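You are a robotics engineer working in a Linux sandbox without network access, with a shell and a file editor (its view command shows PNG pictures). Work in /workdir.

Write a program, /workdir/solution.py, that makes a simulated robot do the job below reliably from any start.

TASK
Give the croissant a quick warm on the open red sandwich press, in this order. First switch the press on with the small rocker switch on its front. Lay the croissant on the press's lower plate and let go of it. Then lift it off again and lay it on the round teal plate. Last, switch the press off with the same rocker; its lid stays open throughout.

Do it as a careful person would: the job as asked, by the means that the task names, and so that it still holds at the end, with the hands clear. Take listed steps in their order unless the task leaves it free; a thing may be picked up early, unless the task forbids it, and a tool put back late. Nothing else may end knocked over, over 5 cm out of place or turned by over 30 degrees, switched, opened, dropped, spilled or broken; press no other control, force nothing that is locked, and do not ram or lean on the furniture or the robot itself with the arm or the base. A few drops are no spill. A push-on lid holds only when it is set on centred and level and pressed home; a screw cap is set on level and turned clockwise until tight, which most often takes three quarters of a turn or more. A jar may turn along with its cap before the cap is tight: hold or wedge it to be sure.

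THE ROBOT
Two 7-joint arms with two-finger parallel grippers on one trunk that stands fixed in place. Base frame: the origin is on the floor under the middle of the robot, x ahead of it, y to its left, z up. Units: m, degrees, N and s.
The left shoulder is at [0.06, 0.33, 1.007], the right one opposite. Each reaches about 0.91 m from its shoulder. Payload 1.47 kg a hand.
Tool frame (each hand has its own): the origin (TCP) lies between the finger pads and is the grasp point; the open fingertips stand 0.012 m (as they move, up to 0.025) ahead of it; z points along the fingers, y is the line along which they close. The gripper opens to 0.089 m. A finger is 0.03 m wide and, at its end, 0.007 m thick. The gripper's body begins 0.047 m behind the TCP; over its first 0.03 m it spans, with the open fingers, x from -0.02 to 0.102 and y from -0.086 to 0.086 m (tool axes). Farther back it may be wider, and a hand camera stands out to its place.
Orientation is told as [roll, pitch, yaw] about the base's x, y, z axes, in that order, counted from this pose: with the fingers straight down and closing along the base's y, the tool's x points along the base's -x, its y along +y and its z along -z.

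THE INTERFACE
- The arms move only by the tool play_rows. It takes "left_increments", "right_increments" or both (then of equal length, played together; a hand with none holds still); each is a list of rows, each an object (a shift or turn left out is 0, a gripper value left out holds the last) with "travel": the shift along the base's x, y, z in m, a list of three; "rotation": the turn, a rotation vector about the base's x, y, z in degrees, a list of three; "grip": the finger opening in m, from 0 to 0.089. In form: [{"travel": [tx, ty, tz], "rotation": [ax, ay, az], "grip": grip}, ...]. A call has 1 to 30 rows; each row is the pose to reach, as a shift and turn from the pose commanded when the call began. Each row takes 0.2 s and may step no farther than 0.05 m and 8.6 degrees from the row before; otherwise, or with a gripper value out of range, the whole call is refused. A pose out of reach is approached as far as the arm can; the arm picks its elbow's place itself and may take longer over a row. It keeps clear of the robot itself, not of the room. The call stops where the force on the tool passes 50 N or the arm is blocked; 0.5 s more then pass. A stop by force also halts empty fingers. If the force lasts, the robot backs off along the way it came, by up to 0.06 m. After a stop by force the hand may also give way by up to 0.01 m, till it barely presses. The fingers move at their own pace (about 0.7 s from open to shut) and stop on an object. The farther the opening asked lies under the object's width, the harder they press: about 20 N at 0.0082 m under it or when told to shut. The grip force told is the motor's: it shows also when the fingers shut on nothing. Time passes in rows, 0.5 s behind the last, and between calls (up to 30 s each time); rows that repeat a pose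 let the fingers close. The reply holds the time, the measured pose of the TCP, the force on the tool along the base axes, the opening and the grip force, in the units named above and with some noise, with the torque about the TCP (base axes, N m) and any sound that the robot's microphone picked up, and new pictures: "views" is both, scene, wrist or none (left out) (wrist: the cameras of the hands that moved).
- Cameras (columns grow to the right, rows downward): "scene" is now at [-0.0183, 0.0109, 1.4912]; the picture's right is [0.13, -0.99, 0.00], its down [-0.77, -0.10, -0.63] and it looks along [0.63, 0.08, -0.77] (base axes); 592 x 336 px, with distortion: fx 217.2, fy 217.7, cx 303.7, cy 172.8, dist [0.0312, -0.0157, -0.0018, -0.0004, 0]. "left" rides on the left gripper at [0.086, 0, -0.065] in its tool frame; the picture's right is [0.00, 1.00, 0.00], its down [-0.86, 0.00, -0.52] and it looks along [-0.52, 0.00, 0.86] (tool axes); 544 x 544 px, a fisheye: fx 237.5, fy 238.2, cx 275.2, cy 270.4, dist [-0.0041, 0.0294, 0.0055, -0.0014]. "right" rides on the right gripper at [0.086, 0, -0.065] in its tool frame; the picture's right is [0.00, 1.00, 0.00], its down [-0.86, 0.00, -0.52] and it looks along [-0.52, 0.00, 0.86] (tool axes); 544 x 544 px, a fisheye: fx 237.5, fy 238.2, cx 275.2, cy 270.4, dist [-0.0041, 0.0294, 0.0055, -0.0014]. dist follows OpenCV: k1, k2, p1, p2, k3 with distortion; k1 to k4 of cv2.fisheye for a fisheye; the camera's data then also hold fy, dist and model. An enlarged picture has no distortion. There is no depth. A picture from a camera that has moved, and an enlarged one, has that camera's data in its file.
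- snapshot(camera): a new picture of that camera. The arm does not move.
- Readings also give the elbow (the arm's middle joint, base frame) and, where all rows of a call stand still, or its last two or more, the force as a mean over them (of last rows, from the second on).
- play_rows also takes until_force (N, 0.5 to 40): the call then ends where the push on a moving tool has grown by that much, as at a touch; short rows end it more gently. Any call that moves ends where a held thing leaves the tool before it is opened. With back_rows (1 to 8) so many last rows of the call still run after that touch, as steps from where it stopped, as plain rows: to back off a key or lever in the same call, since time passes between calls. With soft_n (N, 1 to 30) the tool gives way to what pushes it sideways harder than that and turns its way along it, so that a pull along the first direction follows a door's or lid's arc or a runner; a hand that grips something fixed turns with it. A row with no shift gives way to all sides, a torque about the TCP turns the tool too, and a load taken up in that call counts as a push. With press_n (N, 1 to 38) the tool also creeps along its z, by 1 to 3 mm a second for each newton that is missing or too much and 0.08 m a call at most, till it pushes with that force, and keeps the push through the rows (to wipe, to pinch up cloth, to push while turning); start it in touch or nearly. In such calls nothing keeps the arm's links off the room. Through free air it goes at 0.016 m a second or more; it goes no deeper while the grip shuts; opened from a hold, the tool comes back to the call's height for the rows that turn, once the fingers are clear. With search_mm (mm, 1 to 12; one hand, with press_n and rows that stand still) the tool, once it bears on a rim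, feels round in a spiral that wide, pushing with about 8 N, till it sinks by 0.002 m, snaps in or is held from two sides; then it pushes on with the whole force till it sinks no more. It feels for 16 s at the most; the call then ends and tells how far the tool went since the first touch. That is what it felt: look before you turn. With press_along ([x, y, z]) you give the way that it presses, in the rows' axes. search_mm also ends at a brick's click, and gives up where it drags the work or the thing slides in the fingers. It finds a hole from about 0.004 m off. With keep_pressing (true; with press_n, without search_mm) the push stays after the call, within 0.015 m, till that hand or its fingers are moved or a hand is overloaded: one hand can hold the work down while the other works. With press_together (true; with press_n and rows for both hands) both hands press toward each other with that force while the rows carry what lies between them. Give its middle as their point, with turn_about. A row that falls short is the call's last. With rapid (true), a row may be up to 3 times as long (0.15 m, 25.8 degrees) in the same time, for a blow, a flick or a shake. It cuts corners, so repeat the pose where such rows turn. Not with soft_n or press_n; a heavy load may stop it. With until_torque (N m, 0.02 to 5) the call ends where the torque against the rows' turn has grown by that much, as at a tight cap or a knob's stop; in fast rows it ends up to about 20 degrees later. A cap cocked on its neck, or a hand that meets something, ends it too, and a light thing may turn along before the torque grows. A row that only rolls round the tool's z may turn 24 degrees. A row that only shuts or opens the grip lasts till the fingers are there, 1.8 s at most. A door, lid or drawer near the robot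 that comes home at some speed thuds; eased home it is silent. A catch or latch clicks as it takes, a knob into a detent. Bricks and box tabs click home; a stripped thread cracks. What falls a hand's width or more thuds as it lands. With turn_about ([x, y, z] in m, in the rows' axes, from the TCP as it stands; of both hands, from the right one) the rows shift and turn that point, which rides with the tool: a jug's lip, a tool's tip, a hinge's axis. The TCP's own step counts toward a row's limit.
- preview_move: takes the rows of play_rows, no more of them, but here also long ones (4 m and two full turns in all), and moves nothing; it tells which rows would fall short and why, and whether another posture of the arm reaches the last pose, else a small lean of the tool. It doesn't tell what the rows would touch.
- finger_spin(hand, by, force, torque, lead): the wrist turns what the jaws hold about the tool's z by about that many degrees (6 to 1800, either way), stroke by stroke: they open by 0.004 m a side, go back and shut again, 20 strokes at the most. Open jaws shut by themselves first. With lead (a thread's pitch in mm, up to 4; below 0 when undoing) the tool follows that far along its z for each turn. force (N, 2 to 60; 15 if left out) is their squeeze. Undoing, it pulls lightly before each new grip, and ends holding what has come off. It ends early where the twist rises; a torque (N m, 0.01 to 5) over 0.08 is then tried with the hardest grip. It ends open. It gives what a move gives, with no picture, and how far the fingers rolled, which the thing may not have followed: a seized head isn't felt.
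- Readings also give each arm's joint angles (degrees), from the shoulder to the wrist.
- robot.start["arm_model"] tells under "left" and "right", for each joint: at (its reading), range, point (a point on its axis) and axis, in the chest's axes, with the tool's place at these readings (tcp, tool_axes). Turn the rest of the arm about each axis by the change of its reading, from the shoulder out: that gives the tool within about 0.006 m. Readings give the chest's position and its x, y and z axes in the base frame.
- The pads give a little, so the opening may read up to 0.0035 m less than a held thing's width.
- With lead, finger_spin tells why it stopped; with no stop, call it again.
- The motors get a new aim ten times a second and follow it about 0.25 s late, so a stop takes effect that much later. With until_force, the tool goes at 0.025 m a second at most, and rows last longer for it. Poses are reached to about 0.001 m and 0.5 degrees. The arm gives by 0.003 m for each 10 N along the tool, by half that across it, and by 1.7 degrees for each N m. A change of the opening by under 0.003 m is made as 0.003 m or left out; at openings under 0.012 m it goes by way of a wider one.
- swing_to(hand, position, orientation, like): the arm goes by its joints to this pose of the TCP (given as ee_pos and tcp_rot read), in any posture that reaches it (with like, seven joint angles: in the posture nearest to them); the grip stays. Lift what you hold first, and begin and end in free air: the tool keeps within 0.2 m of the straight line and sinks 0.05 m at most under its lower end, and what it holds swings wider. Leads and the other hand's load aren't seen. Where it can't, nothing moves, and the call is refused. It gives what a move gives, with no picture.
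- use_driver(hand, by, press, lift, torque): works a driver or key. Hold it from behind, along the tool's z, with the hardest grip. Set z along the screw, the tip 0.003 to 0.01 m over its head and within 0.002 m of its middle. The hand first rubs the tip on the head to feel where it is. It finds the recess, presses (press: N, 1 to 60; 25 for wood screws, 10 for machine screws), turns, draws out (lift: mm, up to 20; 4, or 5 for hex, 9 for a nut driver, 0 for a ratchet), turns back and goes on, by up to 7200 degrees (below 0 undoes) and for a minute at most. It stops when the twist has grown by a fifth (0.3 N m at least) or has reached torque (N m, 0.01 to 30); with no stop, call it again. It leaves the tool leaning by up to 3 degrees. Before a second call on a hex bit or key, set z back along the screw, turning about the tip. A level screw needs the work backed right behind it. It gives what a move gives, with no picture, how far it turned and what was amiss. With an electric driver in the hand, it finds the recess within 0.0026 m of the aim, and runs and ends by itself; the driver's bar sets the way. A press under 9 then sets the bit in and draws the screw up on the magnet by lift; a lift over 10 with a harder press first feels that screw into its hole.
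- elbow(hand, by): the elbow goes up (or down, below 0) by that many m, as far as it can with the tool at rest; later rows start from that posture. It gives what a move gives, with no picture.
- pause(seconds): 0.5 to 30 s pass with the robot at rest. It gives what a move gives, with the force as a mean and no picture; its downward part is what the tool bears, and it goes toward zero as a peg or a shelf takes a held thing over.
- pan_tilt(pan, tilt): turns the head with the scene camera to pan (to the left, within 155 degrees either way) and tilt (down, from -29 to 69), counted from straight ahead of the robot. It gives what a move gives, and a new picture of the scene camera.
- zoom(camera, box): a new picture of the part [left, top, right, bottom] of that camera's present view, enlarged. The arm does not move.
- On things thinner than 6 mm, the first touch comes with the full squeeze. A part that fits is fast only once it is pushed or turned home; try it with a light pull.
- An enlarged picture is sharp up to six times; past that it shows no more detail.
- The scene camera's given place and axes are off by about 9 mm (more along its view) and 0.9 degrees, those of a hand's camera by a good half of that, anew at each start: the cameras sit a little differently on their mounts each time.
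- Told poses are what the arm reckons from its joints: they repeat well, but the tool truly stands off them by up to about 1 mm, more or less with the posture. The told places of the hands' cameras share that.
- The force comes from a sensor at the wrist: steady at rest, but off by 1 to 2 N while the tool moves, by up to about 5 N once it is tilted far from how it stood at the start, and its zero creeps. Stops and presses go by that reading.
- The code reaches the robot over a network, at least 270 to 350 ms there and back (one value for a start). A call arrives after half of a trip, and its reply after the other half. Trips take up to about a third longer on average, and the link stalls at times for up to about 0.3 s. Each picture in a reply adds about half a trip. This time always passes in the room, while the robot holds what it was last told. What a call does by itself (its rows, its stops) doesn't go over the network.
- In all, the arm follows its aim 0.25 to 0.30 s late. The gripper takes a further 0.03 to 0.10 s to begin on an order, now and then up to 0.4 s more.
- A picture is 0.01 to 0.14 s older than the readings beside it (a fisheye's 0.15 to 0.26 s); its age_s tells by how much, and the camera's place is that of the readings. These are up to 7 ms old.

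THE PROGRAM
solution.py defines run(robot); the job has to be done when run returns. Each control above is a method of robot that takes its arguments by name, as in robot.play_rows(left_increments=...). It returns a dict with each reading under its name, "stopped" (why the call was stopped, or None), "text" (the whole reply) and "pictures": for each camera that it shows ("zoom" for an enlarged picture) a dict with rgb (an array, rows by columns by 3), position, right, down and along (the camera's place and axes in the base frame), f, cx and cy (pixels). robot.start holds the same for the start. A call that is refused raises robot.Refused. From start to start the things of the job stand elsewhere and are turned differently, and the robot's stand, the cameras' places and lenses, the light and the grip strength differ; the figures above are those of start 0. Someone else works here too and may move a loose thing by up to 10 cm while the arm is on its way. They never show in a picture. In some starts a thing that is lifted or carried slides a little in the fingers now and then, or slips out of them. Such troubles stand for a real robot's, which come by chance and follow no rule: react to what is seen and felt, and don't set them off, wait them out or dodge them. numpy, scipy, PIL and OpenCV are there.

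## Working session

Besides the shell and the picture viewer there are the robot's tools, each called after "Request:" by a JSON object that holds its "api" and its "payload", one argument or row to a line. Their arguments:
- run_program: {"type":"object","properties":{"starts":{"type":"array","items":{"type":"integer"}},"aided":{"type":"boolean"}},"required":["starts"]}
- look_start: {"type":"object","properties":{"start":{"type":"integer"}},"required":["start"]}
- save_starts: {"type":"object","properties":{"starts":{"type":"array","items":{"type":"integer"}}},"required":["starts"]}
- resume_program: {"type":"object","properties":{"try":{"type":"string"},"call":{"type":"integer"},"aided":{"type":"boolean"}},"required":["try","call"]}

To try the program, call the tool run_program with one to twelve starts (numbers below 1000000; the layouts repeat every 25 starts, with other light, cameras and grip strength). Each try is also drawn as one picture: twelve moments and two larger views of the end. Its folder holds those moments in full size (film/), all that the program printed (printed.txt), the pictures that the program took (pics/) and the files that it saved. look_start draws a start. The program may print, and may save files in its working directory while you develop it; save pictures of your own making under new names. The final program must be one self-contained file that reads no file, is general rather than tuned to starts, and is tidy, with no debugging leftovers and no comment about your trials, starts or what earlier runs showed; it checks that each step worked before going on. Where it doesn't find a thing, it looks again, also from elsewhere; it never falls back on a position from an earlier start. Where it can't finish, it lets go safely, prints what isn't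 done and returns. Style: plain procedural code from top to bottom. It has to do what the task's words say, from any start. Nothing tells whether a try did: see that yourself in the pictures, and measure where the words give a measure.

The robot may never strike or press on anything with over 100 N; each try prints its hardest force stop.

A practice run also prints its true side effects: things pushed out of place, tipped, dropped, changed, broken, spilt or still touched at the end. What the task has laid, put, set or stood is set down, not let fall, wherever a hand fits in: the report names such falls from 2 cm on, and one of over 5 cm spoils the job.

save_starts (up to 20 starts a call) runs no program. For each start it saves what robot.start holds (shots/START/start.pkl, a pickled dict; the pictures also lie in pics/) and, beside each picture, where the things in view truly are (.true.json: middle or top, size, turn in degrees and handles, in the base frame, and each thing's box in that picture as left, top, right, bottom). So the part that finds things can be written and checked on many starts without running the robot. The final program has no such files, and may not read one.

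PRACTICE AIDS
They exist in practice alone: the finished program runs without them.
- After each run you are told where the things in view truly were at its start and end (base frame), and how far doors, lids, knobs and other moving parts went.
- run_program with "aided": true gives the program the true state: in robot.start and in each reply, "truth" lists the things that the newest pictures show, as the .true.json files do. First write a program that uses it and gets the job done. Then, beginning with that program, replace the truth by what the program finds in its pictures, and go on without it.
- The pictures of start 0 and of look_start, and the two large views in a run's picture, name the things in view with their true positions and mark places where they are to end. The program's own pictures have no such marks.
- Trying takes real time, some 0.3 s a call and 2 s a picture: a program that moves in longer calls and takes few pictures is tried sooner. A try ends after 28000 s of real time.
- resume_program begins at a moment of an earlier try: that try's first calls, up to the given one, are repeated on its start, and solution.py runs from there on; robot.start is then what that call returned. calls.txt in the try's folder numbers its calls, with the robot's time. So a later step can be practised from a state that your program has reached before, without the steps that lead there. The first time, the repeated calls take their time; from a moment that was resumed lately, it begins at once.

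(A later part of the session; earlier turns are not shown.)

```bash
cd /workdir/dev && cat build.sh && ./build.sh final && wc -l ../solution.py && cat p1_head.py p2_see.py
```

```text
#!/bin/sh
cd /workdir/dev
if [ "$1" = final ]; then cat p1_head.py p2_see.py p3_plan.py p4_move.py p5_job.py > ../solution.py
else cat p1_head.py p2_see.py p3_plan.py p4_move.py p5_job.py d_wrap.py $2 > ../solution.py; fi
python3 -m py_compile ../solution.py && wc -l ../solution.py
1150 ../solution.py
1150 ../solution.py
"""Warm the croissant on the open sandwich press and lay it on the teal plate.

Lengths are in metres and angles in degrees. A pose is a pair (position, axes) in the base frame.
The press's own frame has its origin under the middle of the lower plate, u towards the hinge,
v to the left and the height z of the base frame.
"""
import itertools

import cv2
import numpy as np
from scipy.ndimage import map_coordinates
from scipy.optimize import least_squares
from scipy.spatial.transform import Rotation, Slerp

WORKTOP = 0.9
UP = np.array([0.0, 0.0, 1.0])
HANDS = {'left': 1, 'right': -1}

# The sandwich press and the worktop's front edge, in the press's frame.
GRILL_HALF = (0.102, 0.135)
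GRILL_TOP = WORKTOP + 0.058
PRESS_FRONT = -0.1145
PRESS_SIDE = 0.15
WORKTOP_EDGE = -0.35
ROCKER_FACE = -0.123
ROCKER_MIDDLE = WORKTOP + 0.028
ROCKER_LEVER = 0.007
LAMP_LIT = 0.14
WARMING_SECONDS = 3

PLATE_RADIUS = 0.095
PLATE_WELL = WORKTOP + 0.006
PLATE_RIM = WORKTOP + 0.016

# The croissant is modelled as a slightly bent chain of flattened balls.
CROISSANT_HALF_HEIGHT = 0.027
CROISSANT_HALF_WIDTH = 0.032
CHAIN = np.array([[0.058 * part, 0.0166 * part ** 2, 0] for part in np.linspace(-1, 1, 15)])
CHAIN_RADIUS = CROISSANT_HALF_WIDTH - 0.019 * np.abs(np.linspace(-1, 1, 15)) ** 1.56


# ---------------------------------------------------------------- geometry

def turn(axes, degrees):
    return Rotation.from_euler(axes, degrees, degrees=True).as_matrix()


def heading_of(vector):
    return np.degrees(np.arctan2(vector[1], vector[0]))


def wrap(degrees, period=360):
    return (degrees + period / 2) % period - period / 2


def tool_axes(heading, tilt):
    """The fingers lean from straight down towards the heading, with the camera on top."""
    return turn('ZY', [heading, -tilt]) @ np.diag([1.0, -1.0, -1.0])


def to_base(frame, points):
    return frame[0] + np.asarray(points, float) @ frame[1].T


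def to_frame(frame, points):
    return (np.asarray(points, float) - frame[0]) @ frame[1]


def grid(*axes):
    return np.stack(np.meshgrid(*axes, indexing='ij'), -1).reshape(-1, len(axes)).astype(float)


# ---------------------------------------------------------------- pictures

def project(pic, points):
    """Columns and rows at which points of the base frame show; negative where they are out of view."""
    offset = np.asarray(points, float) - pic['position']
    x, y, z = offset @ pic['right'], offset @ pic['down'], offset @ pic['along']
    k = pic['dist']
    radius = np.hypot(x, y) + 1e-9
    angle = np.arctan2(radius, z)
    if pic['model'] == 'fisheye':
        bent = angle * (1 + k[0] * angle ** 2 + k[1] * angle ** 4 + k[2] * angle ** 6 + k[3] * angle ** 8)
        a, b = x * bent / radius, y * bent / radius
        seen = bent * pic['f'] < 0.485 * pic['rgb'].shape[1]
    else:
        seen = angle < 1.05
        a, b = x / np.where(seen, z, 1), y / np.where(seen, z, 1)
        r2 = a * a + b * b
        gain = 1 + k[0] * r2 + k[1] * r2 ** 2 + k[4] * r2 ** 3
        a, b = (a * gain + 2 * k[2] * a * b + k[3] * (r2 + 2 * a * a),
                b * gain + 2 * k[3] * a * b + k[2] * (r2 + 2 * b * b))
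    return np.where(seen, pic['cx'] + pic['f'] * a, -9), np.where(seen, pic['cy'] + pic['fy'] * b, -9)


def sight_lines(pic, pixels):
    """Unit vectors of the base frame through pixels given as (column, row)."""
    lens = np.array([[pic['f'], 0, pic['cx']], [0, pic['fy'], pic['cy']], [0, 0, 1]])
    undo = cv2.fisheye.undistortPoints if pic['model'] == 'fisheye' else cv2.undistortPoints
    flat = undo(np.asarray(pixels, float).reshape(-1, 1, 2), lens, np.asarray(pic['dist'], float))[:, 0]
    lines = flat[:, :1] * pic['right'] + flat[:, 1:] * pic['down'] + pic['along']
    return lines / np.linalg.norm(lines, axis=1, keepdims=True)


def on_level(pic, pixels, height):
    """Where the pixels lie if they are at this height."""
    lines = sight_lines(pic, pixels)
    return pic['position'] + lines * (height - pic['position'][2]) / np.minimum(lines[:, 2:], -0.05)


def sample(pic, layer, points, unseen=0.0):
    """The values of one of the picture's layers at points of the base frame."""
    columns, rows = project(pic, points)
    return map_coordinates(pic[layer], [rows, columns], order=1, cval=unseen)


def with_colours(picture):
    """The picture with layers for the colours that matter, taken relative to its own white."""
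    rgb = cv2.GaussianBlur(picture['rgb'].astype(np.float32), (0, 0), 0.7)
    spots = rgb[::4, ::4].reshape(-1, 3)
    paleness = spots.min(axis=1)
    low, high = np.percentile(paleness, [78, 95])
    white = np.median(spots[(paleness >= low) & (paleness <= high)], axis=0)
    hue, saturation, value = cv2.split(cv2.cvtColor(rgb / np.maximum(white, 1), cv2.COLOR_RGB2HSV))
    layers = {
        'value': value,
        'saturation': saturation,
        'dark': np.clip((0.58 - value) / 0.22, 0, 1) * np.clip((0.75 - saturation * (value > 0.25)) / 0.3, 0, 1),
        'red': ((hue < 12) | (hue > 330)) & (saturation > 0.42) & (value > 0.25),
        'crust': (hue > 13) & (hue < 52) & (saturation > 0.43) & (value > 0.25),
        'teal': (hue > 145) & (hue < 203) & (saturation > 0.13) & (value > 0.4),
        'pale': (saturation < 0.3) & (value > 0.68),
    }
    return {**picture, **{name: layer.astype(np.float32) for name, layer in layers.items()}}


def outlines(pic, layer, least_area):
    """The outlines of the largest patches of one colour, as pixels.

    Left out are the bites that shine and shadow leave, and where the edge of the view cuts a patch off.
    """
    half = np.array(pic[layer].shape[::-1]) / 2
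    view_shape = 2 if pic['model'] == 'fisheye' else np.inf
    mask = pic[layer].astype(np.uint8)
    mask = cv2.morphologyEx(mask, cv2.MORPH_OPEN, np.ones((3, 3), np.uint8))
    mask = cv2.morphologyEx(mask, cv2.MORPH_CLOSE, np.ones((5, 5), np.uint8))
    found = []
    for outline in sorted(cv2.findContours(mask, cv2.RETR_EXTERNAL, cv2.CHAIN_APPROX_NONE)[0], key=cv2.contourArea)[-5:]:
        area = cv2.contourArea(outline)
        hull = cv2.polylines(np.zeros_like(mask), [cv2.convexHull(outline)], True, 1, int(3 + np.sqrt(area) / 14))
        pixels = outline[hull[outline[:, 0, 1], outline[:, 0, 0]] > 0, 0]
        pixels = pixels[np.linalg.norm(pixels / half - 1, view_shape, axis=1) < 0.975]
        if area >= least_area and len(pixels) > 15:
            found.append(pixels)
    return found


# ---------------------------------------------------------------- finding things

def press_match(pic, guesses, gap):
    """How well each guess (x, y, heading) explains a black plate with a red front and a black lid."""
    depth, width = GRILL_HALF
    front = grid([-depth], np.linspace(-0.125, 0.125, 12), [GRILL_TOP - 0.009])
    back = grid([depth], [-0.13, -0.115, 0.115, 0.13], [GRILL_TOP - 0.003])
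    left = grid(np.linspace(-0.08, 0.09, 6), [width], [GRILL_TOP - 0.005])
    edge = np.vstack([front, back, left, left * [1, -1, 1]])
    outward = gap * np.repeat([[-1, 0, 0], [1, 0, 0], [0, 1, 0], [0, -1, 0]], [12, 4, 6, 6], axis=0)
    face = grid([PRESS_FRONT], np.linspace(-0.12, 0.12, 12), [ROCKER_MIDDLE + 0.004])
    plate = grid([-0.06, 0, 0.06], [-0.1, 0, 0.1], [GRILL_TOP])
    lid = grid([0.145], [-0.09, 0, 0.09], [GRILL_TOP + 0.08, GRILL_TOP + 0.12])
    axes = turn('z', guesses[:, 2:]).transpose(0, 2, 1)
    origins = guesses[:, None] * [1, 1, 0]

    def mean(layer, points, unseen=0.0):
        return sample(pic, layer, origins + points @ axes, unseen).mean(axis=1)

    return (0.45 * (mean('dark', edge - outward) - mean('dark', edge + outward, 1.0))
            + 0.3 * (mean('red', face) - mean('red', face - [0.025, 0, 0]))
            + 0.15 * mean('dark', plate) + 0.1 * mean('dark', lid))


def find_press(pic):
    """The press's frame and how well it fits (at most 1), or None."""
    rows, columns = np.nonzero(pic['red'])
    if len(rows) < 30:
        return None
    pixels = np.stack([columns, rows], axis=1)[::max(1, len(rows) // 120)]
    guesses = np.array([[*(spot - turn('z', heading) @ [PRESS_FRONT, v, 0])[:2], heading]
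                        for heading in range(-80, 81, 10) for v in (-0.09, -0.03, 0.03, 0.09)
                        for spot in on_level(pic, pixels, ROCKER_MIDDLE)])
    best = guesses[np.argmax(press_match(pic, guesses, 0.025))]
    steps = grid(*[np.arange(-3, 4)] * 3) * [1, 1, 350]
    for step, gap in ((0.008, 0.02), (0.004, 0.012), (0.002, 0.007), (0.001, 0.004), (0.0005, 0.003)):
        guesses = best + steps * step
        match = press_match(pic, guesses, gap)
        best = guesses[match > match.max() - 0.004].mean(axis=0)
    fit = press_match(pic, best[None], 0.012)[0]
    return {'frame': (best * [1, 1, 0], turn('z', best[2])), 'fit': fit} if fit > 0.6 else None


def find_rocker(pic, press):
    """The rocker is the red bump that stands out of the press's front: its v, or None."""
    us, vs = np.arange(-0.15, -0.09, 0.0005), np.arange(-0.135, 0.135, 0.0005)
    red = sample(pic, 'red', to_base(press, grid(us, vs, [ROCKER_MIDDLE]))).reshape(len(us), -1) > 0.5
    front = np.where(red.any(axis=0), us[red.argmax(axis=0)], us[-1])
    bump = [min(np.median(front[i - 26:i - 17]), np.median(front[i + 18:i + 27])) - np.median(front[i - 9:i + 10])
            for i in range(26, len(vs) - 26)]
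    if max(bump) < 0.0025:
        return None
    i = 26 + int(np.argmax(bump))
    near = slice(i - 26, i + 27)
    return vs[near][front[near] < front[i] + 0.5 * max(bump)].mean()


def camera_shift(pic, pose):
    """How far a hand camera sits from its told place (tool axes), by the outline of its open fingers."""
    inner, outer, tip = 0.0445, 0.0515, 0.0125
    edge = np.vstack([grid(np.linspace(-0.01, 0.01, 5), [inner], [tip]),
                      grid([0.0138], [0.047, 0.048, 0.049, 0.05], [tip - 0.0012]),
                      grid([0.015], [outer], np.linspace(0.003, 0.008, 3)),
                      grid([-0.015], [inner], np.linspace(-0.018, 0.006, 5))])
    outward = np.repeat([[0, -0.5, 0.7], [0.7, 0, 0.7], [0, 1, 0], [-0.7, -0.7, 0]], [5, 4, 3, 5], axis=0)
    edge, outward = (np.vstack([one, one * [1, -1, 1]]) for one in (edge, outward))
    best = np.zeros(3)
    for step, gap in ((0.004, 0.004), (0.002, 0.003), (0.0007, 0.0015), (0.0003, 0.001)):
        shifts = best + step * grid(*[np.arange(-6, 7)] * 3)
        inside, outside = (sample(pic, 'dark', to_base(pose, edge + side * gap * outward - shifts[:, None]))
                           for side in (-1, 1))
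        match = (inside - outside).mean(axis=1)
        best = shifts[match > match.max() - 0.01].mean(axis=0)
    return {'shift': best, 'fit': match.max()}


def lamp_glow(pic, press, rocker):
    """How much brighter the pilot lamp beside the rocker is than what lies left and right of it."""
    spots = grid(np.arange(-0.121, -0.109, 0.001), rocker + np.arange(0.02, 0.03, 0.001), [ROCKER_MIDDLE])
    left, middle, right = (sample(pic, 'value', to_base(press, spots + [0, aside, 0])) for aside in (0.007, 0, -0.007))
    return (middle - np.maximum(left, right)).max()


def find_plate(pic):
    """The middle of the teal plate's well and how much of its rim shows, or None."""
    patches = outlines(pic, 'teal', 80)
    if len(patches) > 1:
        patches.append(np.vstack(patches))
    spokes = turn('z', np.arange(0, 360, 5)[:, None])[:, :, 0]
    found = []
    for patch in patches:
        rim = on_level(pic, patch[::max(1, len(patch) // 200)], PLATE_RIM)[:, :2]
        guesses = np.median(rim, axis=0) + grid(*[np.arange(-0.1, 0.1, 0.005)] * 2)
        misses = np.linalg.norm(rim - guesses[:, None], axis=2) - PLATE_RADIUS
        guess = guesses[np.argmin(np.clip(np.abs(misses), 0, 0.01).sum(axis=1))]
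        x, y = least_squares(lambda c: np.linalg.norm(rim - c, axis=1) - PLATE_RADIUS, guess,
                             loss='cauchy', f_scale=0.003).x
        inside, outside = ([x, y, PLATE_RIM] + (PLATE_RADIUS + gap) * spokes for gap in (-0.01, 0.012))
        on_rim = (sample(pic, 'teal', inside) > 0.5) & (sample(pic, 'teal', outside, 1.0) < 0.5)
        if on_rim.mean() > 0.3 and np.median(sample(pic, 'value', inside)[on_rim]) > 0.5:
            found.append({'middle': np.array([x, y, PLATE_WELL]), 'fit': on_rim.mean()})
    return max(found, key=lambda plate: plate['fit'], default=None)


def chain_frame(shape):
    """The frame of the chain for a croissant (x, y, z, heading, dip, roll). Rolled on its side, it stands higher."""
    rise = (CROISSANT_HALF_WIDTH - CROISSANT_HALF_HEIGHT) * np.sin(np.radians(shape[5])) ** 2
    return shape[:3] + rise * UP, turn('ZYX', shape[3:])


def chain_gaps(shape, origin, lines):
    """How far each sight line passes outside a croissant."""
    middle, axes = chain_frame(shape)
    rounding = axes * [1, 1, CROISSANT_HALF_WIDTH / CROISSANT_HALF_HEIGHT]
    balls, lines = CHAIN - (origin - middle) @ rounding, lines @ rounding
    along = (lines @ balls.T) / np.linalg.norm(lines, axis=1, keepdims=True)
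    return (np.sqrt(np.maximum((balls ** 2).sum(axis=1) - along ** 2, 0)) - CHAIN_RADIUS).min(axis=1)


def support_height(world, spot):
    """The height of what lies under this spot: the press, the teal plate or the worktop."""
    u, v, _ = to_frame(world['press'], spot)
    if u > PRESS_FRONT and abs(v) < GRILL_HALF[1] + 0.01:
        return GRILL_TOP
    if world['plate'] is not None and np.linalg.norm(spot[:2] - world['plate'][:2]) < PLATE_RADIUS:
        return PLATE_WELL
    return WORKTOP


def lies_flat(world, frame):
    """Whether a croissant in this frame has one level surface right under its whole body."""
    body = to_base(frame, [[0, 0, 0], [0.045, 0, 0], [-0.045, 0, 0], [0, 0.018, 0], [0, -0.018, 0]])
    return all(abs(spot[2] - CROISSANT_HALF_HEIGHT - support_height(world, spot)) < 0.004 for spot in body)


def could_lie_at(world, middle):
    """Whether a croissant with this middle is over the worktop, and neither sunk into it nor far above it."""
    rise = middle[2] - CROISSANT_HALF_HEIGHT - WORKTOP
    return to_frame(world['press'], middle)[0] > WORKTOP_EDGE and -0.005 < rise < 0.075


def fit_croissant(pic, outline, guess, slack):
    """Fits the chain to an outline. Height and dip may leave the guess by about slack; in doubt it lies on its base."""
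    lines = sight_lines(pic, outline[::max(1, len(outline) // 120)])
    grain = 0.0012 + 0.004 * np.linalg.norm(guess[:3] - pic['position'])

    def misses(shape):
        gaps = chain_gaps(shape, pic['position'], lines) / grain
        hidden = -np.sqrt(np.log1p(gaps ** 2))
        return np.concatenate([np.where(gaps < 0, hidden, gaps), (shape[[2, 4]] - guess[[2, 4]]) / slack * 3,
                               [10 * np.sin(np.radians(shape[5]))]])

    fit = least_squares(misses, guess, x_scale=[0.01, 0.01, 0.01, 10, 10, 45], loss='soft_l1', f_scale=2, max_nfev=40)
    gaps = chain_gaps(fit.x, pic['position'], lines) / grain
    spine = to_base(chain_frame(fit.x), CHAIN)
    crust = sample(pic, 'crust', spine) > 0.3
    if crust.mean() < 0.45 or np.percentile(sample(pic, 'value', spine)[crust], 75) < 0.38:
        return None
    quality = np.mean(np.abs(gaps) < 1.5) - 2 * np.mean(gaps > 2.5) - 0.5 * np.mean(sample(pic, 'pale', spine))
    return {'frame': (fit.x[:3], turn('ZY', fit.x[3:5])), 'fit': quality, 'cost': fit.cost / len(lines)}


def find_croissant(world, pic):
    """The frame of the croissant where it lies (x along it) and how well it fits, or None."""
    found = []
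    for outline in outlines(pic, 'crust', 60):
        fits = []
        for height in np.array([WORKTOP, PLATE_WELL, GRILL_TOP]) + CROISSANT_HALF_HEIGHT:
            spots = on_level(pic, outline, height)
            middle = spots.mean(axis=0)
            if np.linalg.norm(middle[:2]) > 1.4 or not 0.04 < np.ptp(spots, axis=0).max() < 0.25:
                continue
            heading = heading_of(np.linalg.eigh(np.cov(spots[:, :2].T))[1][:, 1])
            fits += [fit_croissant(pic, outline, np.array([*middle, heading + swivel, 0, roll]), [0.0005, 0.5])
                     for swivel, roll in ((0, 0), (0, 90), (0, 180), (0, 270), (60, 0), (60, 180), (120, 0), (120, 180))]
        fits = sorted(filter(None, fits), key=lambda fit: fit['cost'])
        flat = [fit for fit in fits if fit['fit'] > 0.7 and lies_flat(world, fit['frame'])]
        if fits and not flat:
            middle, axes = fits[0]['frame']
            fits += [fit_croissant(pic, outline, np.array([*middle, heading_of(axes[:, 0]), dip, roll]), [0.03, 30])
                     for dip, roll in itertools.product((-15, 15), (0, 180))]
        likely = [fit for fit in flat or fits if fit and fit['fit'] > 0.35 and could_lie_at(world, fit['frame'][0])]
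        if likely:
            best = min(likely, key=lambda fit: fit['cost'])
            found.append({**best, 'fit': best['fit'] if flat else best['fit'] / 2})
    return max(found, key=lambda fit: fit['fit'], default=None)


def track_croissant(pic, expected):
    """The frame of a croissant that still lies much as expected, from a picture taken close to it, or None."""
    middle, axes = expected
    guess = [*middle, heading_of(axes[:, 0]), -np.degrees(np.arcsin(axes[2, 0]))]
    fits = [fit_croissant(pic, outline, np.array([*guess, roll]), [0.0005, 0.5])
            for outline in outlines(pic, 'crust', 2000) for roll in (0, 90, 180, 270)]
    return min((fit for fit in fits if fit and fit['fit'] > 0.35), default=None,
               key=lambda fit: fit['cost'] + 15 * np.linalg.norm(fit['frame'][0] - middle))


def find_neighbour(views, side):
    """The front (u) and near side (v) of a dark appliance on one side of the press, or None.

    Each view is a picture and the press's frame in it. Only what is dark in two views stands on the worktop.
    Its side is taken from the nearest view, at the line of shadow along its foot.
    """
    us, vs = np.arange(-0.24, 0.12, 0.002), side * np.arange(0.21, 0.75, 0.002)
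    spots = grid(us, vs, [WORKTOP + 0.012])
    votes = sum((sample(pic, 'value', to_base(press, spots), 1.0) < 0.36)
                * (sample(pic, 'saturation', to_base(press, spots)) < 0.45) for pic, press in views)
    dark = (votes >= min(2, len(views))).reshape(len(us), -1).astype(np.uint8)
    dark = cv2.morphologyEx(dark, cv2.MORPH_OPEN, np.ones((7, 7), np.uint8)).ravel() > 0
    if dark.sum() < 60:
        return None
    front, rough = spots[dark, 0].min(), side * (side * spots[dark, 1]).min()
    pic, press = min(views, key=lambda view: np.linalg.norm(to_base(view[1], [front, rough, WORKTOP]) - view[0]['position']))
    vs = rough + side * np.arange(-0.06, 0.008, 0.001)
    foot = to_base(press, grid(front + np.arange(0.01, 0.2, 0.004), vs, [WORKTOP + 0.012]))
    return front, vs[sample(pic, 'value', foot, 1.0).reshape(-1, len(vs)).mean(axis=0).argmin()]
```

```bash
cd /workdir/dev && cat p3_plan.py p4_move.py
```

```text
# ---------------------------------------------------------------- planning

SHOULDER = np.array([0.06, 0.33, 1.007])
WRIST_BEHIND_TCP = 0.247
WRIST_ASIDE = 0.076
LONGEST_ARM = 0.643
SHORTEST_ARM = 0.26
OPEN = 0.089
HOVER = 0.065
SOFT_HOLD = 0.056
EMPTY_GRIP = 0.45
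SLACK_GRIP = 1.4
SURE_GRIP = 2.0
CARRY_HEIGHT = 0.025
LEADING_EDGE = np.array([0.015, 0.0, 0.025])
LOWEST_EDGE = np.array([-0.015, 0.0, 0.025])


def hand_balls(opening):
    """The gripper as balls (x, y, z, radius) in its tool frame."""
    half = opening / 2
    tip = 0.025 - 0.013 * (opening / OPEN) ** 4
    side = np.array([[0.0115, half + 0.0035, tip - 0.0035, 0.0035], [-0.0115, half + 0.0035, tip - 0.0035, 0.0035],
                     [0.008, half + 0.007, tip - 0.018, 0.007], [-0.008, half + 0.007, tip - 0.018, 0.007],
                     [0, half + 0.008, tip - 0.042, 0.014], [0, 0.027 + 0.82 * half, tip - 0.06, 0.014],
                     [0, 0.046 + 0.64 * half, tip - 0.077, 0.012],
                     [0.012, 0.04, -0.058, 0.014], [-0.01, 0.04, -0.058, 0.014], [-0.01, 0.014, -0.058, 0.014],
                     [0, 0.02, -0.095, 0.034], [0, 0.014, -0.135, 0.037]])
    middle = np.array([[-0.043, 0, -0.092, 0.018], [-0.043, 0, -0.108, 0.018], [0.094, 0, -0.082, 0.023],
                       [0.06, 0, -0.11, 0.012], [0, 0, -0.175, 0.05], [0, 0, -0.25, 0.047]])
    return np.vstack([side, side * [1, -1, 1, 1], middle])


def croissant_balls(frame):
    """The croissant as balls in the coordinates that its frame is given in."""
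    middles = to_base(frame, CHAIN[::2] * [1, 0, 0])
    return np.column_stack([middles, np.full(len(middles), CROISSANT_HALF_HEIGHT)])


def obstacles(world):
    """What stands on the worktop, as boxes (lowest corner, highest corner) in the press's frame."""
    boxes = [([PRESS_FRONT - 0.004, -PRESS_SIDE - 0.003, 0], [0.2, PRESS_SIDE + 0.003, GRILL_TOP]),
             ([0.1, -0.16, 0], [0.3, 0.16, WORKTOP + 0.4]),
             ([0.21, -2, 0], [1, 2, 2])]
    for front, side in world['neighbours']:
        low, high = sorted([side - 0.002 * np.sign(side), 2 * np.sign(side)])
        boxes += [([front - 0.008, low, 0], [1, high, WORKTOP + 0.3]),
                  ([front - 0.06, low, WORKTOP + 0.2], [1, high, WORKTOP + 0.28])]
    if world['plate'] is not None:
        u, v, _ = to_frame(world['press'], world['plate'])
        boxes.append(([u - 0.09, v - 0.09, 0], [u + 0.09, v + 0.09, (PLATE_WELL + PLATE_RIM) / 2]))
    return np.array(boxes, float)


def room_for(world, hand, positions, axes, balls, avoid=None):
    """For each tool pose: the reach left over, the gap over things below and the gap to things beside it."""
    shoulder = SHOULDER * [1, HANDS[hand], 1]
    along = axes[:, :, 2]
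    flange = positions - WRIST_BEHIND_TCP * along
    inward = shoulder - flange
    inward -= along * (inward * along).sum(axis=1, keepdims=True)
    inward /= np.linalg.norm(inward, axis=1, keepdims=True)
    stretch = np.linalg.norm(flange + WRIST_ASIDE * inward - shoulder, axis=1)
    facing = heading_of((axes[:, :, 0] + along).T) - heading_of((positions - shoulder).T)
    reach = np.where((stretch > SHORTEST_ARM) & (np.abs(wrap(facing)) < 105), LONGEST_ARM - stretch, -1)

    usable = reach > -0.01
    wrists = np.stack([flange + WRIST_ASIDE * (np.cos(a) * inward + np.sin(a) * np.cross(along, inward))
                       for a in (-1, 0, 1)], axis=1)[usable]
    forearms = [wrists + part * (shoulder - wrists) for part in (0, 0.13, 0.26)]
    centres = np.concatenate([positions[usable, None] + balls[:, :3] @ axes[usable].transpose(0, 2, 1), *forearms], axis=1)
    radii = np.concatenate([balls[:, 3], np.full(9, 0.05)])
    below, beside = np.full(len(reach), -1.0), np.full(len(reach), -1.0)
    low, near = centres[:, :, 2] - WORKTOP, np.ones(centres.shape[:2])
    u, v, z = to_frame(world['press'], centres).astype(np.float32).transpose(2, 0, 1)
    for lowest, highest in obstacles(world):
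        gap = np.sqrt(sum(np.maximum(np.maximum(lowest[i] - c, c - highest[i]), 0) ** 2 for i, c in enumerate((u, v, z))))
        if highest[2] <= GRILL_TOP:
            low = np.minimum(low, gap)
        else:
            near = np.minimum(near, gap)
    if avoid is not None:
        for ball in croissant_balls(avoid):
            near = np.minimum(near, np.linalg.norm(centres - ball[:3], axis=2) - ball[3] - 0.005)
    below[usable], beside[usable] = (low - radii).min(axis=1), (near - radii).min(axis=1)
    return reach, below, beside, wrap(facing)


def pose_cost(world, hand, positions, axes, balls, avoid=None):
    """Low for tool poses with reach and room to spare, infinite for impossible ones."""
    reach, below, beside, facing = room_for(world, hand, positions, axes, balls, avoid)
    cost = (1.5 * np.maximum(1 - reach / 0.04, 0) ** 2 + 2 * np.maximum(1 - beside / 0.03, 0) ** 2
            + np.maximum(1 - below / 0.007, 0) ** 2 + 0.5 * (facing / 90) ** 2)
    return np.where((reach > 0) & (below > 0.001) & (beside > 0), cost, np.inf)


def all_grasps():
    """Ways to hold the croissant across its middle: tool poses in its frame, the way out and a cost."""
    end, pitch, roll, skew = grid([0, 180], [0, 15, 25, 35, 42, 49, 55], [-27, -20, -10, 0, 10, 20, 27], [-10, 0, 10]).T
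    axes = turn('ZXY', np.column_stack([end + skew, roll, -pitch])) @ np.diag([1.0, -1.0, -1.0])
    depth = 0.007 + 0.007 * np.minimum((pitch / 55) ** 4 + np.abs(roll) / 27, 1)
    out = turn('ZXY', np.column_stack([end + skew, roll, -0.4 * pitch]))[:, :, 2]
    return {'position': 0.002 * axes[:, :, 0] - depth[:, None] * axes[:, :, 2], 'axes': axes, 'out': out,
            'cost': 1.5 * (roll / 27) ** 2 + 0.6 * (skew / 10) ** 2 + np.abs(roll * skew) / 200 + 0.5 * (pitch / 55) ** 6}


GRASPS = all_grasps()


def grasp_costs(world, hand, frames, chosen=slice(None)):
    """The cost of each chosen grasp (columns) on a croissant in each of the frames (rows)."""
    middles, turns = np.array([frame[0] for frame in frames]), np.array([frame[1] for frame in frames])
    positions = (middles[:, None] + GRASPS['position'][chosen] @ turns.transpose(0, 2, 1)).reshape(-1, 3)
    axes = (turns[:, None] @ GRASPS['axes'][chosen]).reshape(-1, 3, 3)
    out = (GRASPS['out'][chosen] @ turns.transpose(0, 2, 1)).reshape(-1, 3)
    closed = hand_balls(0.062)
    cost = pose_cost(world, hand, positions, axes, np.vstack([hand_balls(OPEN), closed[closed[:, 2] > 0.012]]))
    usable = np.isfinite(cost)
    cost[usable] += 0.3 * pose_cost(world, hand, (positions + HOVER * out)[usable], axes[usable], hand_balls(OPEN))
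    return cost.reshape(len(frames), -1)


def lying_frames(spots):
    """Croissant frames at each spot, turned every way."""
    return [(spot + CROISSANT_HALF_HEIGHT * UP, turn('z', heading)) for spot in spots for heading in range(0, 360, 10)]


def plate_goals(world):
    frames = lying_frames([world['plate']])
    return frames, np.zeros(len(frames))


def grill_goals(world):
    """Places on the lower plate, each with the cost of being off its middle and of going on to the teal plate."""
    frames = lying_frames(to_base(world['press'], grid([-0.04, -0.025, -0.005], np.linspace(-0.06, 0.06, 5), [GRILL_TOP])))
    ends = np.array([to_frame(world['press'], to_base(frame, [[-0.068, 0, 0], [0.068, 0, 0]])) for frame in frames])
    frames = [frame for frame, pair in zip(frames, ends) if (np.abs(pair[:, :2]) < GRILL_HALF).all()]
    offsets = np.array([to_frame(world['press'], frame[0])[:2] for frame in frames])
    return frames, 0.3 * ((offsets / [0.04, 0.06]) ** 2).sum(axis=1) + onward_costs(world, frames, plate_goals(world))


def stopovers(world, goals):
    """Places to put the croissant down in between, each with the cost of going on to one of the goals."""
    if support_height(world, world['croissant'][0]) == GRILL_TOP:
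        spots = to_base(world['press'], grid([-0.035], [-0.03, 0.0, 0.04], [GRILL_TOP]))
    else:
        spots = to_base(world['press'], grid([-0.24], [-0.28, 0.0, 0.08], [WORKTOP]))
    frames = lying_frames([spot for spot in spots if np.linalg.norm(spot - world['plate']) > PLATE_RADIUS + 0.075])
    return frames, onward_costs(world, frames, goals)


def onward_costs(world, frames, goals):
    """For a croissant in each of the frames, the cost of the best way to move it to one of the goals."""
    plain = np.nonzero(GRASPS['cost'] < 1.3)[0]
    costs = []
    for hand in HANDS:
        placing = (grasp_costs(world, hand, goals[0], plain) + goals[1][:, None]).min(axis=0)
        usable = np.isfinite(placing)
        if usable.any():
            costs.append((grasp_costs(world, hand, frames, plain[usable]) + (placing + GRASPS['cost'][plain])[usable]).min(axis=1))
    return np.min(costs, axis=0) if costs else np.full(len(frames), np.inf)


def setback_costs(world, hand, croissant):
    """For each grasp, a cost for being like those that have failed on the croissant where it lies."""
    costs = np.zeros(len(GRASPS['cost']))
    for position, axes in world['setbacks'][hand]:
        if np.linalg.norm(position - croissant[0]) < 0.04:
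            unlike = np.degrees(Rotation.from_matrix(croissant[1] @ GRASPS['axes'] @ axes.T).magnitude())
            costs += 1.5 * np.exp(-(unlike / 15) ** 2)
    return costs


def transfer_options(world, croissant, goals):
    """(cost, hand, grasp, goal frame) for moving the croissant to one of the goals, the best first."""
    frames = [frame for frame, cost in zip(*goals) if np.isfinite(cost)]
    options = []
    for hand in HANDS:
        taking = grasp_costs(world, hand, [croissant])[0] + GRASPS['cost'] + setback_costs(world, hand, croissant)
        usable = np.array([grasp for grasp in np.argsort(taking)[:80] if np.isfinite(taking[grasp])])
        if len(usable) == 0 or not frames:
            continue
        swivel = np.abs(wrap(np.array([heading_of(frame[1][:, 0]) for frame in frames]) - heading_of(croissant[1][:, 0])))
        total = grasp_costs(world, hand, frames, usable) + taking[usable]
        total += (goals[1][np.isfinite(goals[1])] + 0.2 * (swivel / 90) ** 2 + 3 * (swivel > 150))[:, None]
        options += [(costs.min(), hand, grasp, frames[costs.argmin()]) for grasp, costs in zip(usable, total.T)]
    return sorted((option for option in options if np.isfinite(option[0])), key=lambda option: option[0])


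def between(start, end, parts):
    """Tool axes these parts of the way from start to end."""
    swivel = Rotation.from_matrix(end @ start.T).as_rotvec()
    return Rotation.from_rotvec(np.outer(parts, swivel)).as_matrix() @ start


def find_route(world, hand, start, end, balls, avoid=None, low=False):
    """Tool poses from start to end that keep clear of everything, by way of one corner if need be, or None.

    Narrow gaps are allowed only near an end that has them too.
    """
    end_positions, end_axes = map(np.array, zip(start, end))
    end_reach, end_below, end_beside, _ = room_for(world, hand, end_positions, end_axes, balls, avoid)
    lifts = np.arange(0, 0.161, 0.01 if low else 0.02)
    corners = [((start[0] + end[0]) / 2 + world['press'][1] @ [u, v, 0], part) for u, v, part in
               sorted(grid([0, 0.05, -0.05, -0.1, -0.16, -0.23], [0, -0.08, 0.08, -0.16, 0.16], [0.5, 0, 1]).tolist(),
                      key=lambda way: np.hypot(way[0], way[1]) + 0.1 * abs(way[2] - 0.5))]
    parts = np.linspace(0, 1, 25)
    for corner, part in corners:
        positions = np.column_stack([np.interp(parts, [0, 0.5, 1], column) for column in zip(start[0], corner, end[0])])
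        widening = 0.2 * np.linalg.norm(positions[:, None] - end_positions, axis=2) - 0.001
        need_reach = np.minimum((end_reach + widening).min(axis=1), 0)
        need_below = np.clip((end_below + widening).min(axis=1), 0.01, 0.02)
        need_beside = np.minimum((np.maximum(end_beside, -0.01) + widening).min(axis=1), 0.025)
        if low:
            positions[:, 2] = min(start[0][2], end[0][2])
        axes = between(start[1], end[1], np.interp(parts, [0, 0.5, 1], [0, part, 1]))
        lifted = (positions[:, None] + np.outer(lifts, UP)).reshape(-1, 3)
        room = room_for(world, hand, lifted, np.repeat(axes, len(lifts), axis=0), balls, avoid)
        reach, below, beside, _ = (measure.reshape(len(parts), -1) for measure in room)
        free = (reach > need_reach[:, None]) & (below > need_below[:, None]) & (beside > need_beside[:, None])
        needed = np.pad(free.argmax(axis=1), 1, 'edge')
        chosen = np.maximum(needed[1:-1], np.maximum(needed[:-2], needed[2:]))
        if free[np.arange(len(parts)), chosen].all():
            positions[:, 2] += lifts[chosen]
            return [*zip(positions, axes), end]
    return None


def grasp_pose(frame, grasp, out=0.0):
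    """The tool's pose for a grasp on a croissant in this frame, or that far out from it."""
    return to_base(frame, GRASPS['position'][grasp] + out * GRASPS['out'][grasp]), frame[1] @ GRASPS['axes'][grasp]


def pushing_pose(world, lean, edge, spot):
    """The pose of a shut hand that leans by (heading, tilt) with this edge of its fingertips at a spot by the press."""
    axes = world['press'][1] @ tool_axes(*lean)
    return to_base(world['press'], spot) - axes @ edge, axes


def choose_pusher(world, edge, spot, headings=(0,)):
    """The best (hand, lean) for lowering this edge of the shut fingertips to a spot of the press's frame, or None."""
    options = []
    for hand, lean in itertools.product(HANDS, itertools.product(headings, range(15, 66, 5))):
        poses = [pushing_pose(world, lean, edge, spot + rise * UP) for rise in (0, 0.03, HOVER)]
        costs = pose_cost(world, hand, *map(np.array, zip(*poses)), hand_balls(0), world['croissant'])
        options.append((costs.max() + 0.02 * abs(lean[1] - 25) + 0.01 * abs(lean[0]), hand, lean))
    return min(options)[1:] if np.isfinite(min(options)[0]) else None


# ---------------------------------------------------------------- moving

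FREE_STEP = 0.025
CARRY_STEP = 0.015
GENTLE_STEP = 0.0015
ROWS_A_CALL = 28
TOLD_ZERO_AXES = np.diag([-1.0, 1.0, -1.0])


def order(world, control, **arguments):
    """Uses one of the robot's controls and keeps the readings of its reply. A refusal counts as a stop."""
    robot = world['robot']
    try:
        reply = getattr(robot, control)(**arguments)
    except robot.Refused as refusal:
        return {'stopped': str(refusal), 'text': ''}
    world['readings'] = {**world['readings'], **reply}
    return reply


def pose_of(world, hand):
    readings = world['readings']
    return np.array(readings[f'{hand}_ee_pos']), turn('xyz', readings[f'{hand}_tcp_rot']) @ TOLD_ZERO_AXES


def shifted(pose, offset):
    return pose[0] + offset, pose[1]


def degrees_between(first, second):
    return np.degrees(Rotation.from_matrix(first[1] @ second[1].T).magnitude())


def is_near(first, second, distance, degrees):
    return np.linalg.norm(first[0] - second[0]) < distance and degrees_between(first, second) < degrees


def rows_for(world, hand, poses):
    position, axes = pose_of(world, hand)
    rows = [{'travel': (pose[0] - position).tolist(),
             'rotation': Rotation.from_matrix(pose[1] @ axes.T).as_rotvec(degrees=True).tolist()} for pose in poses]
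    return {f'{hand}_increments': rows}


def in_steps(poses, step):
    """Poses along a route, at most this far apart and turned by at most 2 degrees plus 2 for each centimetre."""
    positions = np.array([pose[0] for pose in poses])
    turns = Rotation.from_matrix([pose[1] for pose in poses])
    swivels = np.degrees((turns[1:] * turns[:-1].inv()).magnitude())
    rows = np.maximum(np.linalg.norm(np.diff(positions, axis=0), axis=1) / step, swivels / (2 + 200 * step))
    times = np.concatenate([[0], np.cumsum(rows + 1e-6)])
    ticks = np.linspace(0, times[-1], int(np.ceil(times[-1])) + 1)[1:]
    return list(zip(np.column_stack([np.interp(ticks, times, column) for column in positions.T]),
                    Slerp(times, turns)(ticks).as_matrix()))


def follow(world, hand, poses, step=FREE_STEP, **guard):
    """Moves a hand through the poses. True if it got to the last one without a stop."""
    steps = in_steps([pose_of(world, hand), *poses], step)
    for first in range(0, len(steps), ROWS_A_CALL):
        part = steps[first:first + ROWS_A_CALL]
        reply = order(world, 'play_rows', **rows_for(world, hand, part), **guard)
        if reply['stopped'] or not is_near(pose_of(world, hand), part[-1], 0.006, 1.5):
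            return False
    return True


def would_reach(world, hand, poses):
    reply = order(world, 'preview_move', **rows_for(world, hand, poses))
    return not reply['stopped'] and 'would fall short' not in reply['text']


def set_fingers(world, hand, opening):
    if abs(world['readings'][f'{hand}_gripper_width'] - opening) > 0.002:
        order(world, 'play_rows', **{f'{hand}_increments': [{'grip': float(opening)}]})


def free_route(world, hand, pose):
    """A route for the empty hand that leaves the croissant alone, or None."""
    balls = hand_balls(world['readings'][f'{hand}_gripper_width'])
    return find_route(world, hand, pose_of(world, hand), pose, balls, world['croissant'])


def go_to(world, hand, pose):
    route = free_route(world, hand, pose)
    return route is not None and would_reach(world, hand, route) and follow(world, hand, route)


def park(world, hand):
    """Takes a hand back beside the trunk, from where its camera overlooks the worktop."""
    side = HANDS[hand]
    parked = np.array([0.38, 0.42 * side, 1.22]), tool_axes(-5 * side, 45)
    if is_near(pose_of(world, hand), parked, 0.02, 5):
        return
    if world['press'] is not None and not go_to(world, hand, parked):
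        position, axes = pose_of(world, hand)
        back = position - 0.05 * axes[:, 2] + 0.04 * UP
        follow(world, hand, [(back, axes), (back + [-0.1, 0, 0.1], axes)], until_force=10)
    orientation = Rotation.from_matrix(parked[1] @ TOLD_ZERO_AXES).as_euler('xyz', degrees=True)
    order(world, 'swing_to', hand=hand, position=parked[0].tolist(), orientation=orientation.tolist(),
          like=[-20 * side, -35, 0, 125, 0, 55, 0])


def other(hand):
    return 'left' if hand == 'right' else 'right'


def make_way_for(world, hand):
    """Parks the other hand, and this one too if its arm has wound itself up at the shoulder or the wrist."""
    park(world, other(hand))
    joints = world['readings'][f'{hand}_joint angles']
    if abs(joints[0]) > 100 or joints[5] < -12:
        park(world, hand)


# ---------------------------------------------------------------- looking around

def look(world, camera):
    """A new picture, with a hand camera's place corrected as far as it has been measured."""
    pic = with_colours(order(world, 'snapshot', camera=camera)['pictures'][camera])
    if camera in HANDS:
        pic['position'] = pic['position'] + pose_of(world, camera)[1] @ world['camera_shift'][camera]
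    return pic


def note_plate(world, plate):
    if plate:
        world['plate'] = plate['middle']
    return plate is not None


def note_croissant(world, croissant):
    """Keeps a newly found frame of the croissant, with its ends told apart as before."""
    if croissant:
        middle, axes = croissant['frame']
        flipped = world['croissant'] is not None and axes[:, 0] @ world['croissant'][1][:, 0] < 0
        world['croissant'] = middle, axes * [-1, -1, 1] if flipped else axes
    return croissant is not None


def note_loose_things(world, pic):
    """Takes the places of the teal plate and the croissant from a picture. True if it shows the croissant."""
    note_plate(world, find_plate(pic))
    return note_croissant(world, find_croissant(world, pic))


def survey(world):
    """Looks for the things that aren't known, from the parked hands and with the head turned further and further."""
    for hand in ('left', 'right', 'left'):
        park(world, hand)
    pics = [look(world, hand) for hand in HANDS]
    for pan, tilt in ((0, 42), (35, 42), (-35, 42), (0, 28), (70, 42), (-70, 42)):
        pics.append(with_colours(order(world, 'pan_tilt', pan=pan, tilt=tilt)['pictures']['scene']))
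        if world['press'] is None:
            world['views'] = [(pic, press['frame']) for pic in pics for press in [find_press(pic)] if press]
            if not world['views']:
                continue
            world['press'] = min(world['views'], key=lambda view: np.linalg.norm(view[1][0] - view[0]['position']))[1]
        if world['plate'] is None:
            note_plate(world, best_found(pics, find_plate))
        if world['croissant'] is None:
            note_croissant(world, best_found(pics, lambda pic: find_croissant(world, pic)))
        if world['plate'] is not None and world['croissant'] is not None:
            return True
    return False


def best_found(pics, finder):
    return max(filter(None, map(finder, pics)), key=lambda thing: thing['fit'], default=None)


def note_neighbours(world):
    """Keeps the hands out of the appliances beside the press, and out of the space beyond the teal plate."""
    v = to_frame(world['press'], world['plate'])[1]
    seen = [find_neighbour(world['views'], side) for side in (-1, 1)]
    world['neighbours'] = [*filter(None, seen), (PRESS_FRONT - 0.03, v + np.sign(v) * (PLATE_RADIUS + 0.02))]


def inspect_press(world, hand, v):
    """Looks at the press's front from close by, and measures where the hand's camera sits. Gives the picture, or None."""
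    make_way_for(world, hand)
    set_fingers(world, hand, OPEN)
    if not go_to(world, hand, (to_base(world['press'], [-0.24, v, WORKTOP + 0.14]), world['press'][1] @ tool_axes(0, 40))):
        return None
    pic, pose = look(world, hand), pose_of(world, hand)
    measured = camera_shift(pic, pose)
    if measured['fit'] > 0.7:
        world['camera_shift'][hand] = world['camera_shift'][hand] + measured['shift']
        pic['position'] = pic['position'] + pose[1] @ measured['shift']
    press = find_press(pic)
    if press is None:
        return None
    world['press'] = press['frame']
    rocker = find_rocker(pic, world['press'])
    if rocker is not None:
        world['rocker'] = rocker
    note_loose_things(world, pic)
    return pic


def get_bearings(world):
    """Finds the things of the job from afar, then the press's exact place and its rocker from close by."""
    if not survey(world):
        return False
    note_neighbours(world)
    for viewpoints in ((('left', 0.12), ('right', -0.09)), (('left', -0.07), ('right', 0.07))):
        for hand, v in viewpoints:
            pic = inspect_press(world, hand, v)
            if pic:
                world['views'].append((pic, world['press']))
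        if world['rocker'] is not None and all(shift.any() for shift in world['camera_shift'].values()):
            break
    note_neighbours(world)
    return world['rocker'] is not None


def find_again(world, hand):
    """Looks for the croissant with this hand's camera, and if that fails with all cameras."""
    if note_loose_things(world, look(world, hand)):
        return True
    make_way_for(world, hand)
    park(world, hand)
    world['croissant'] = None
    return survey(world)
```

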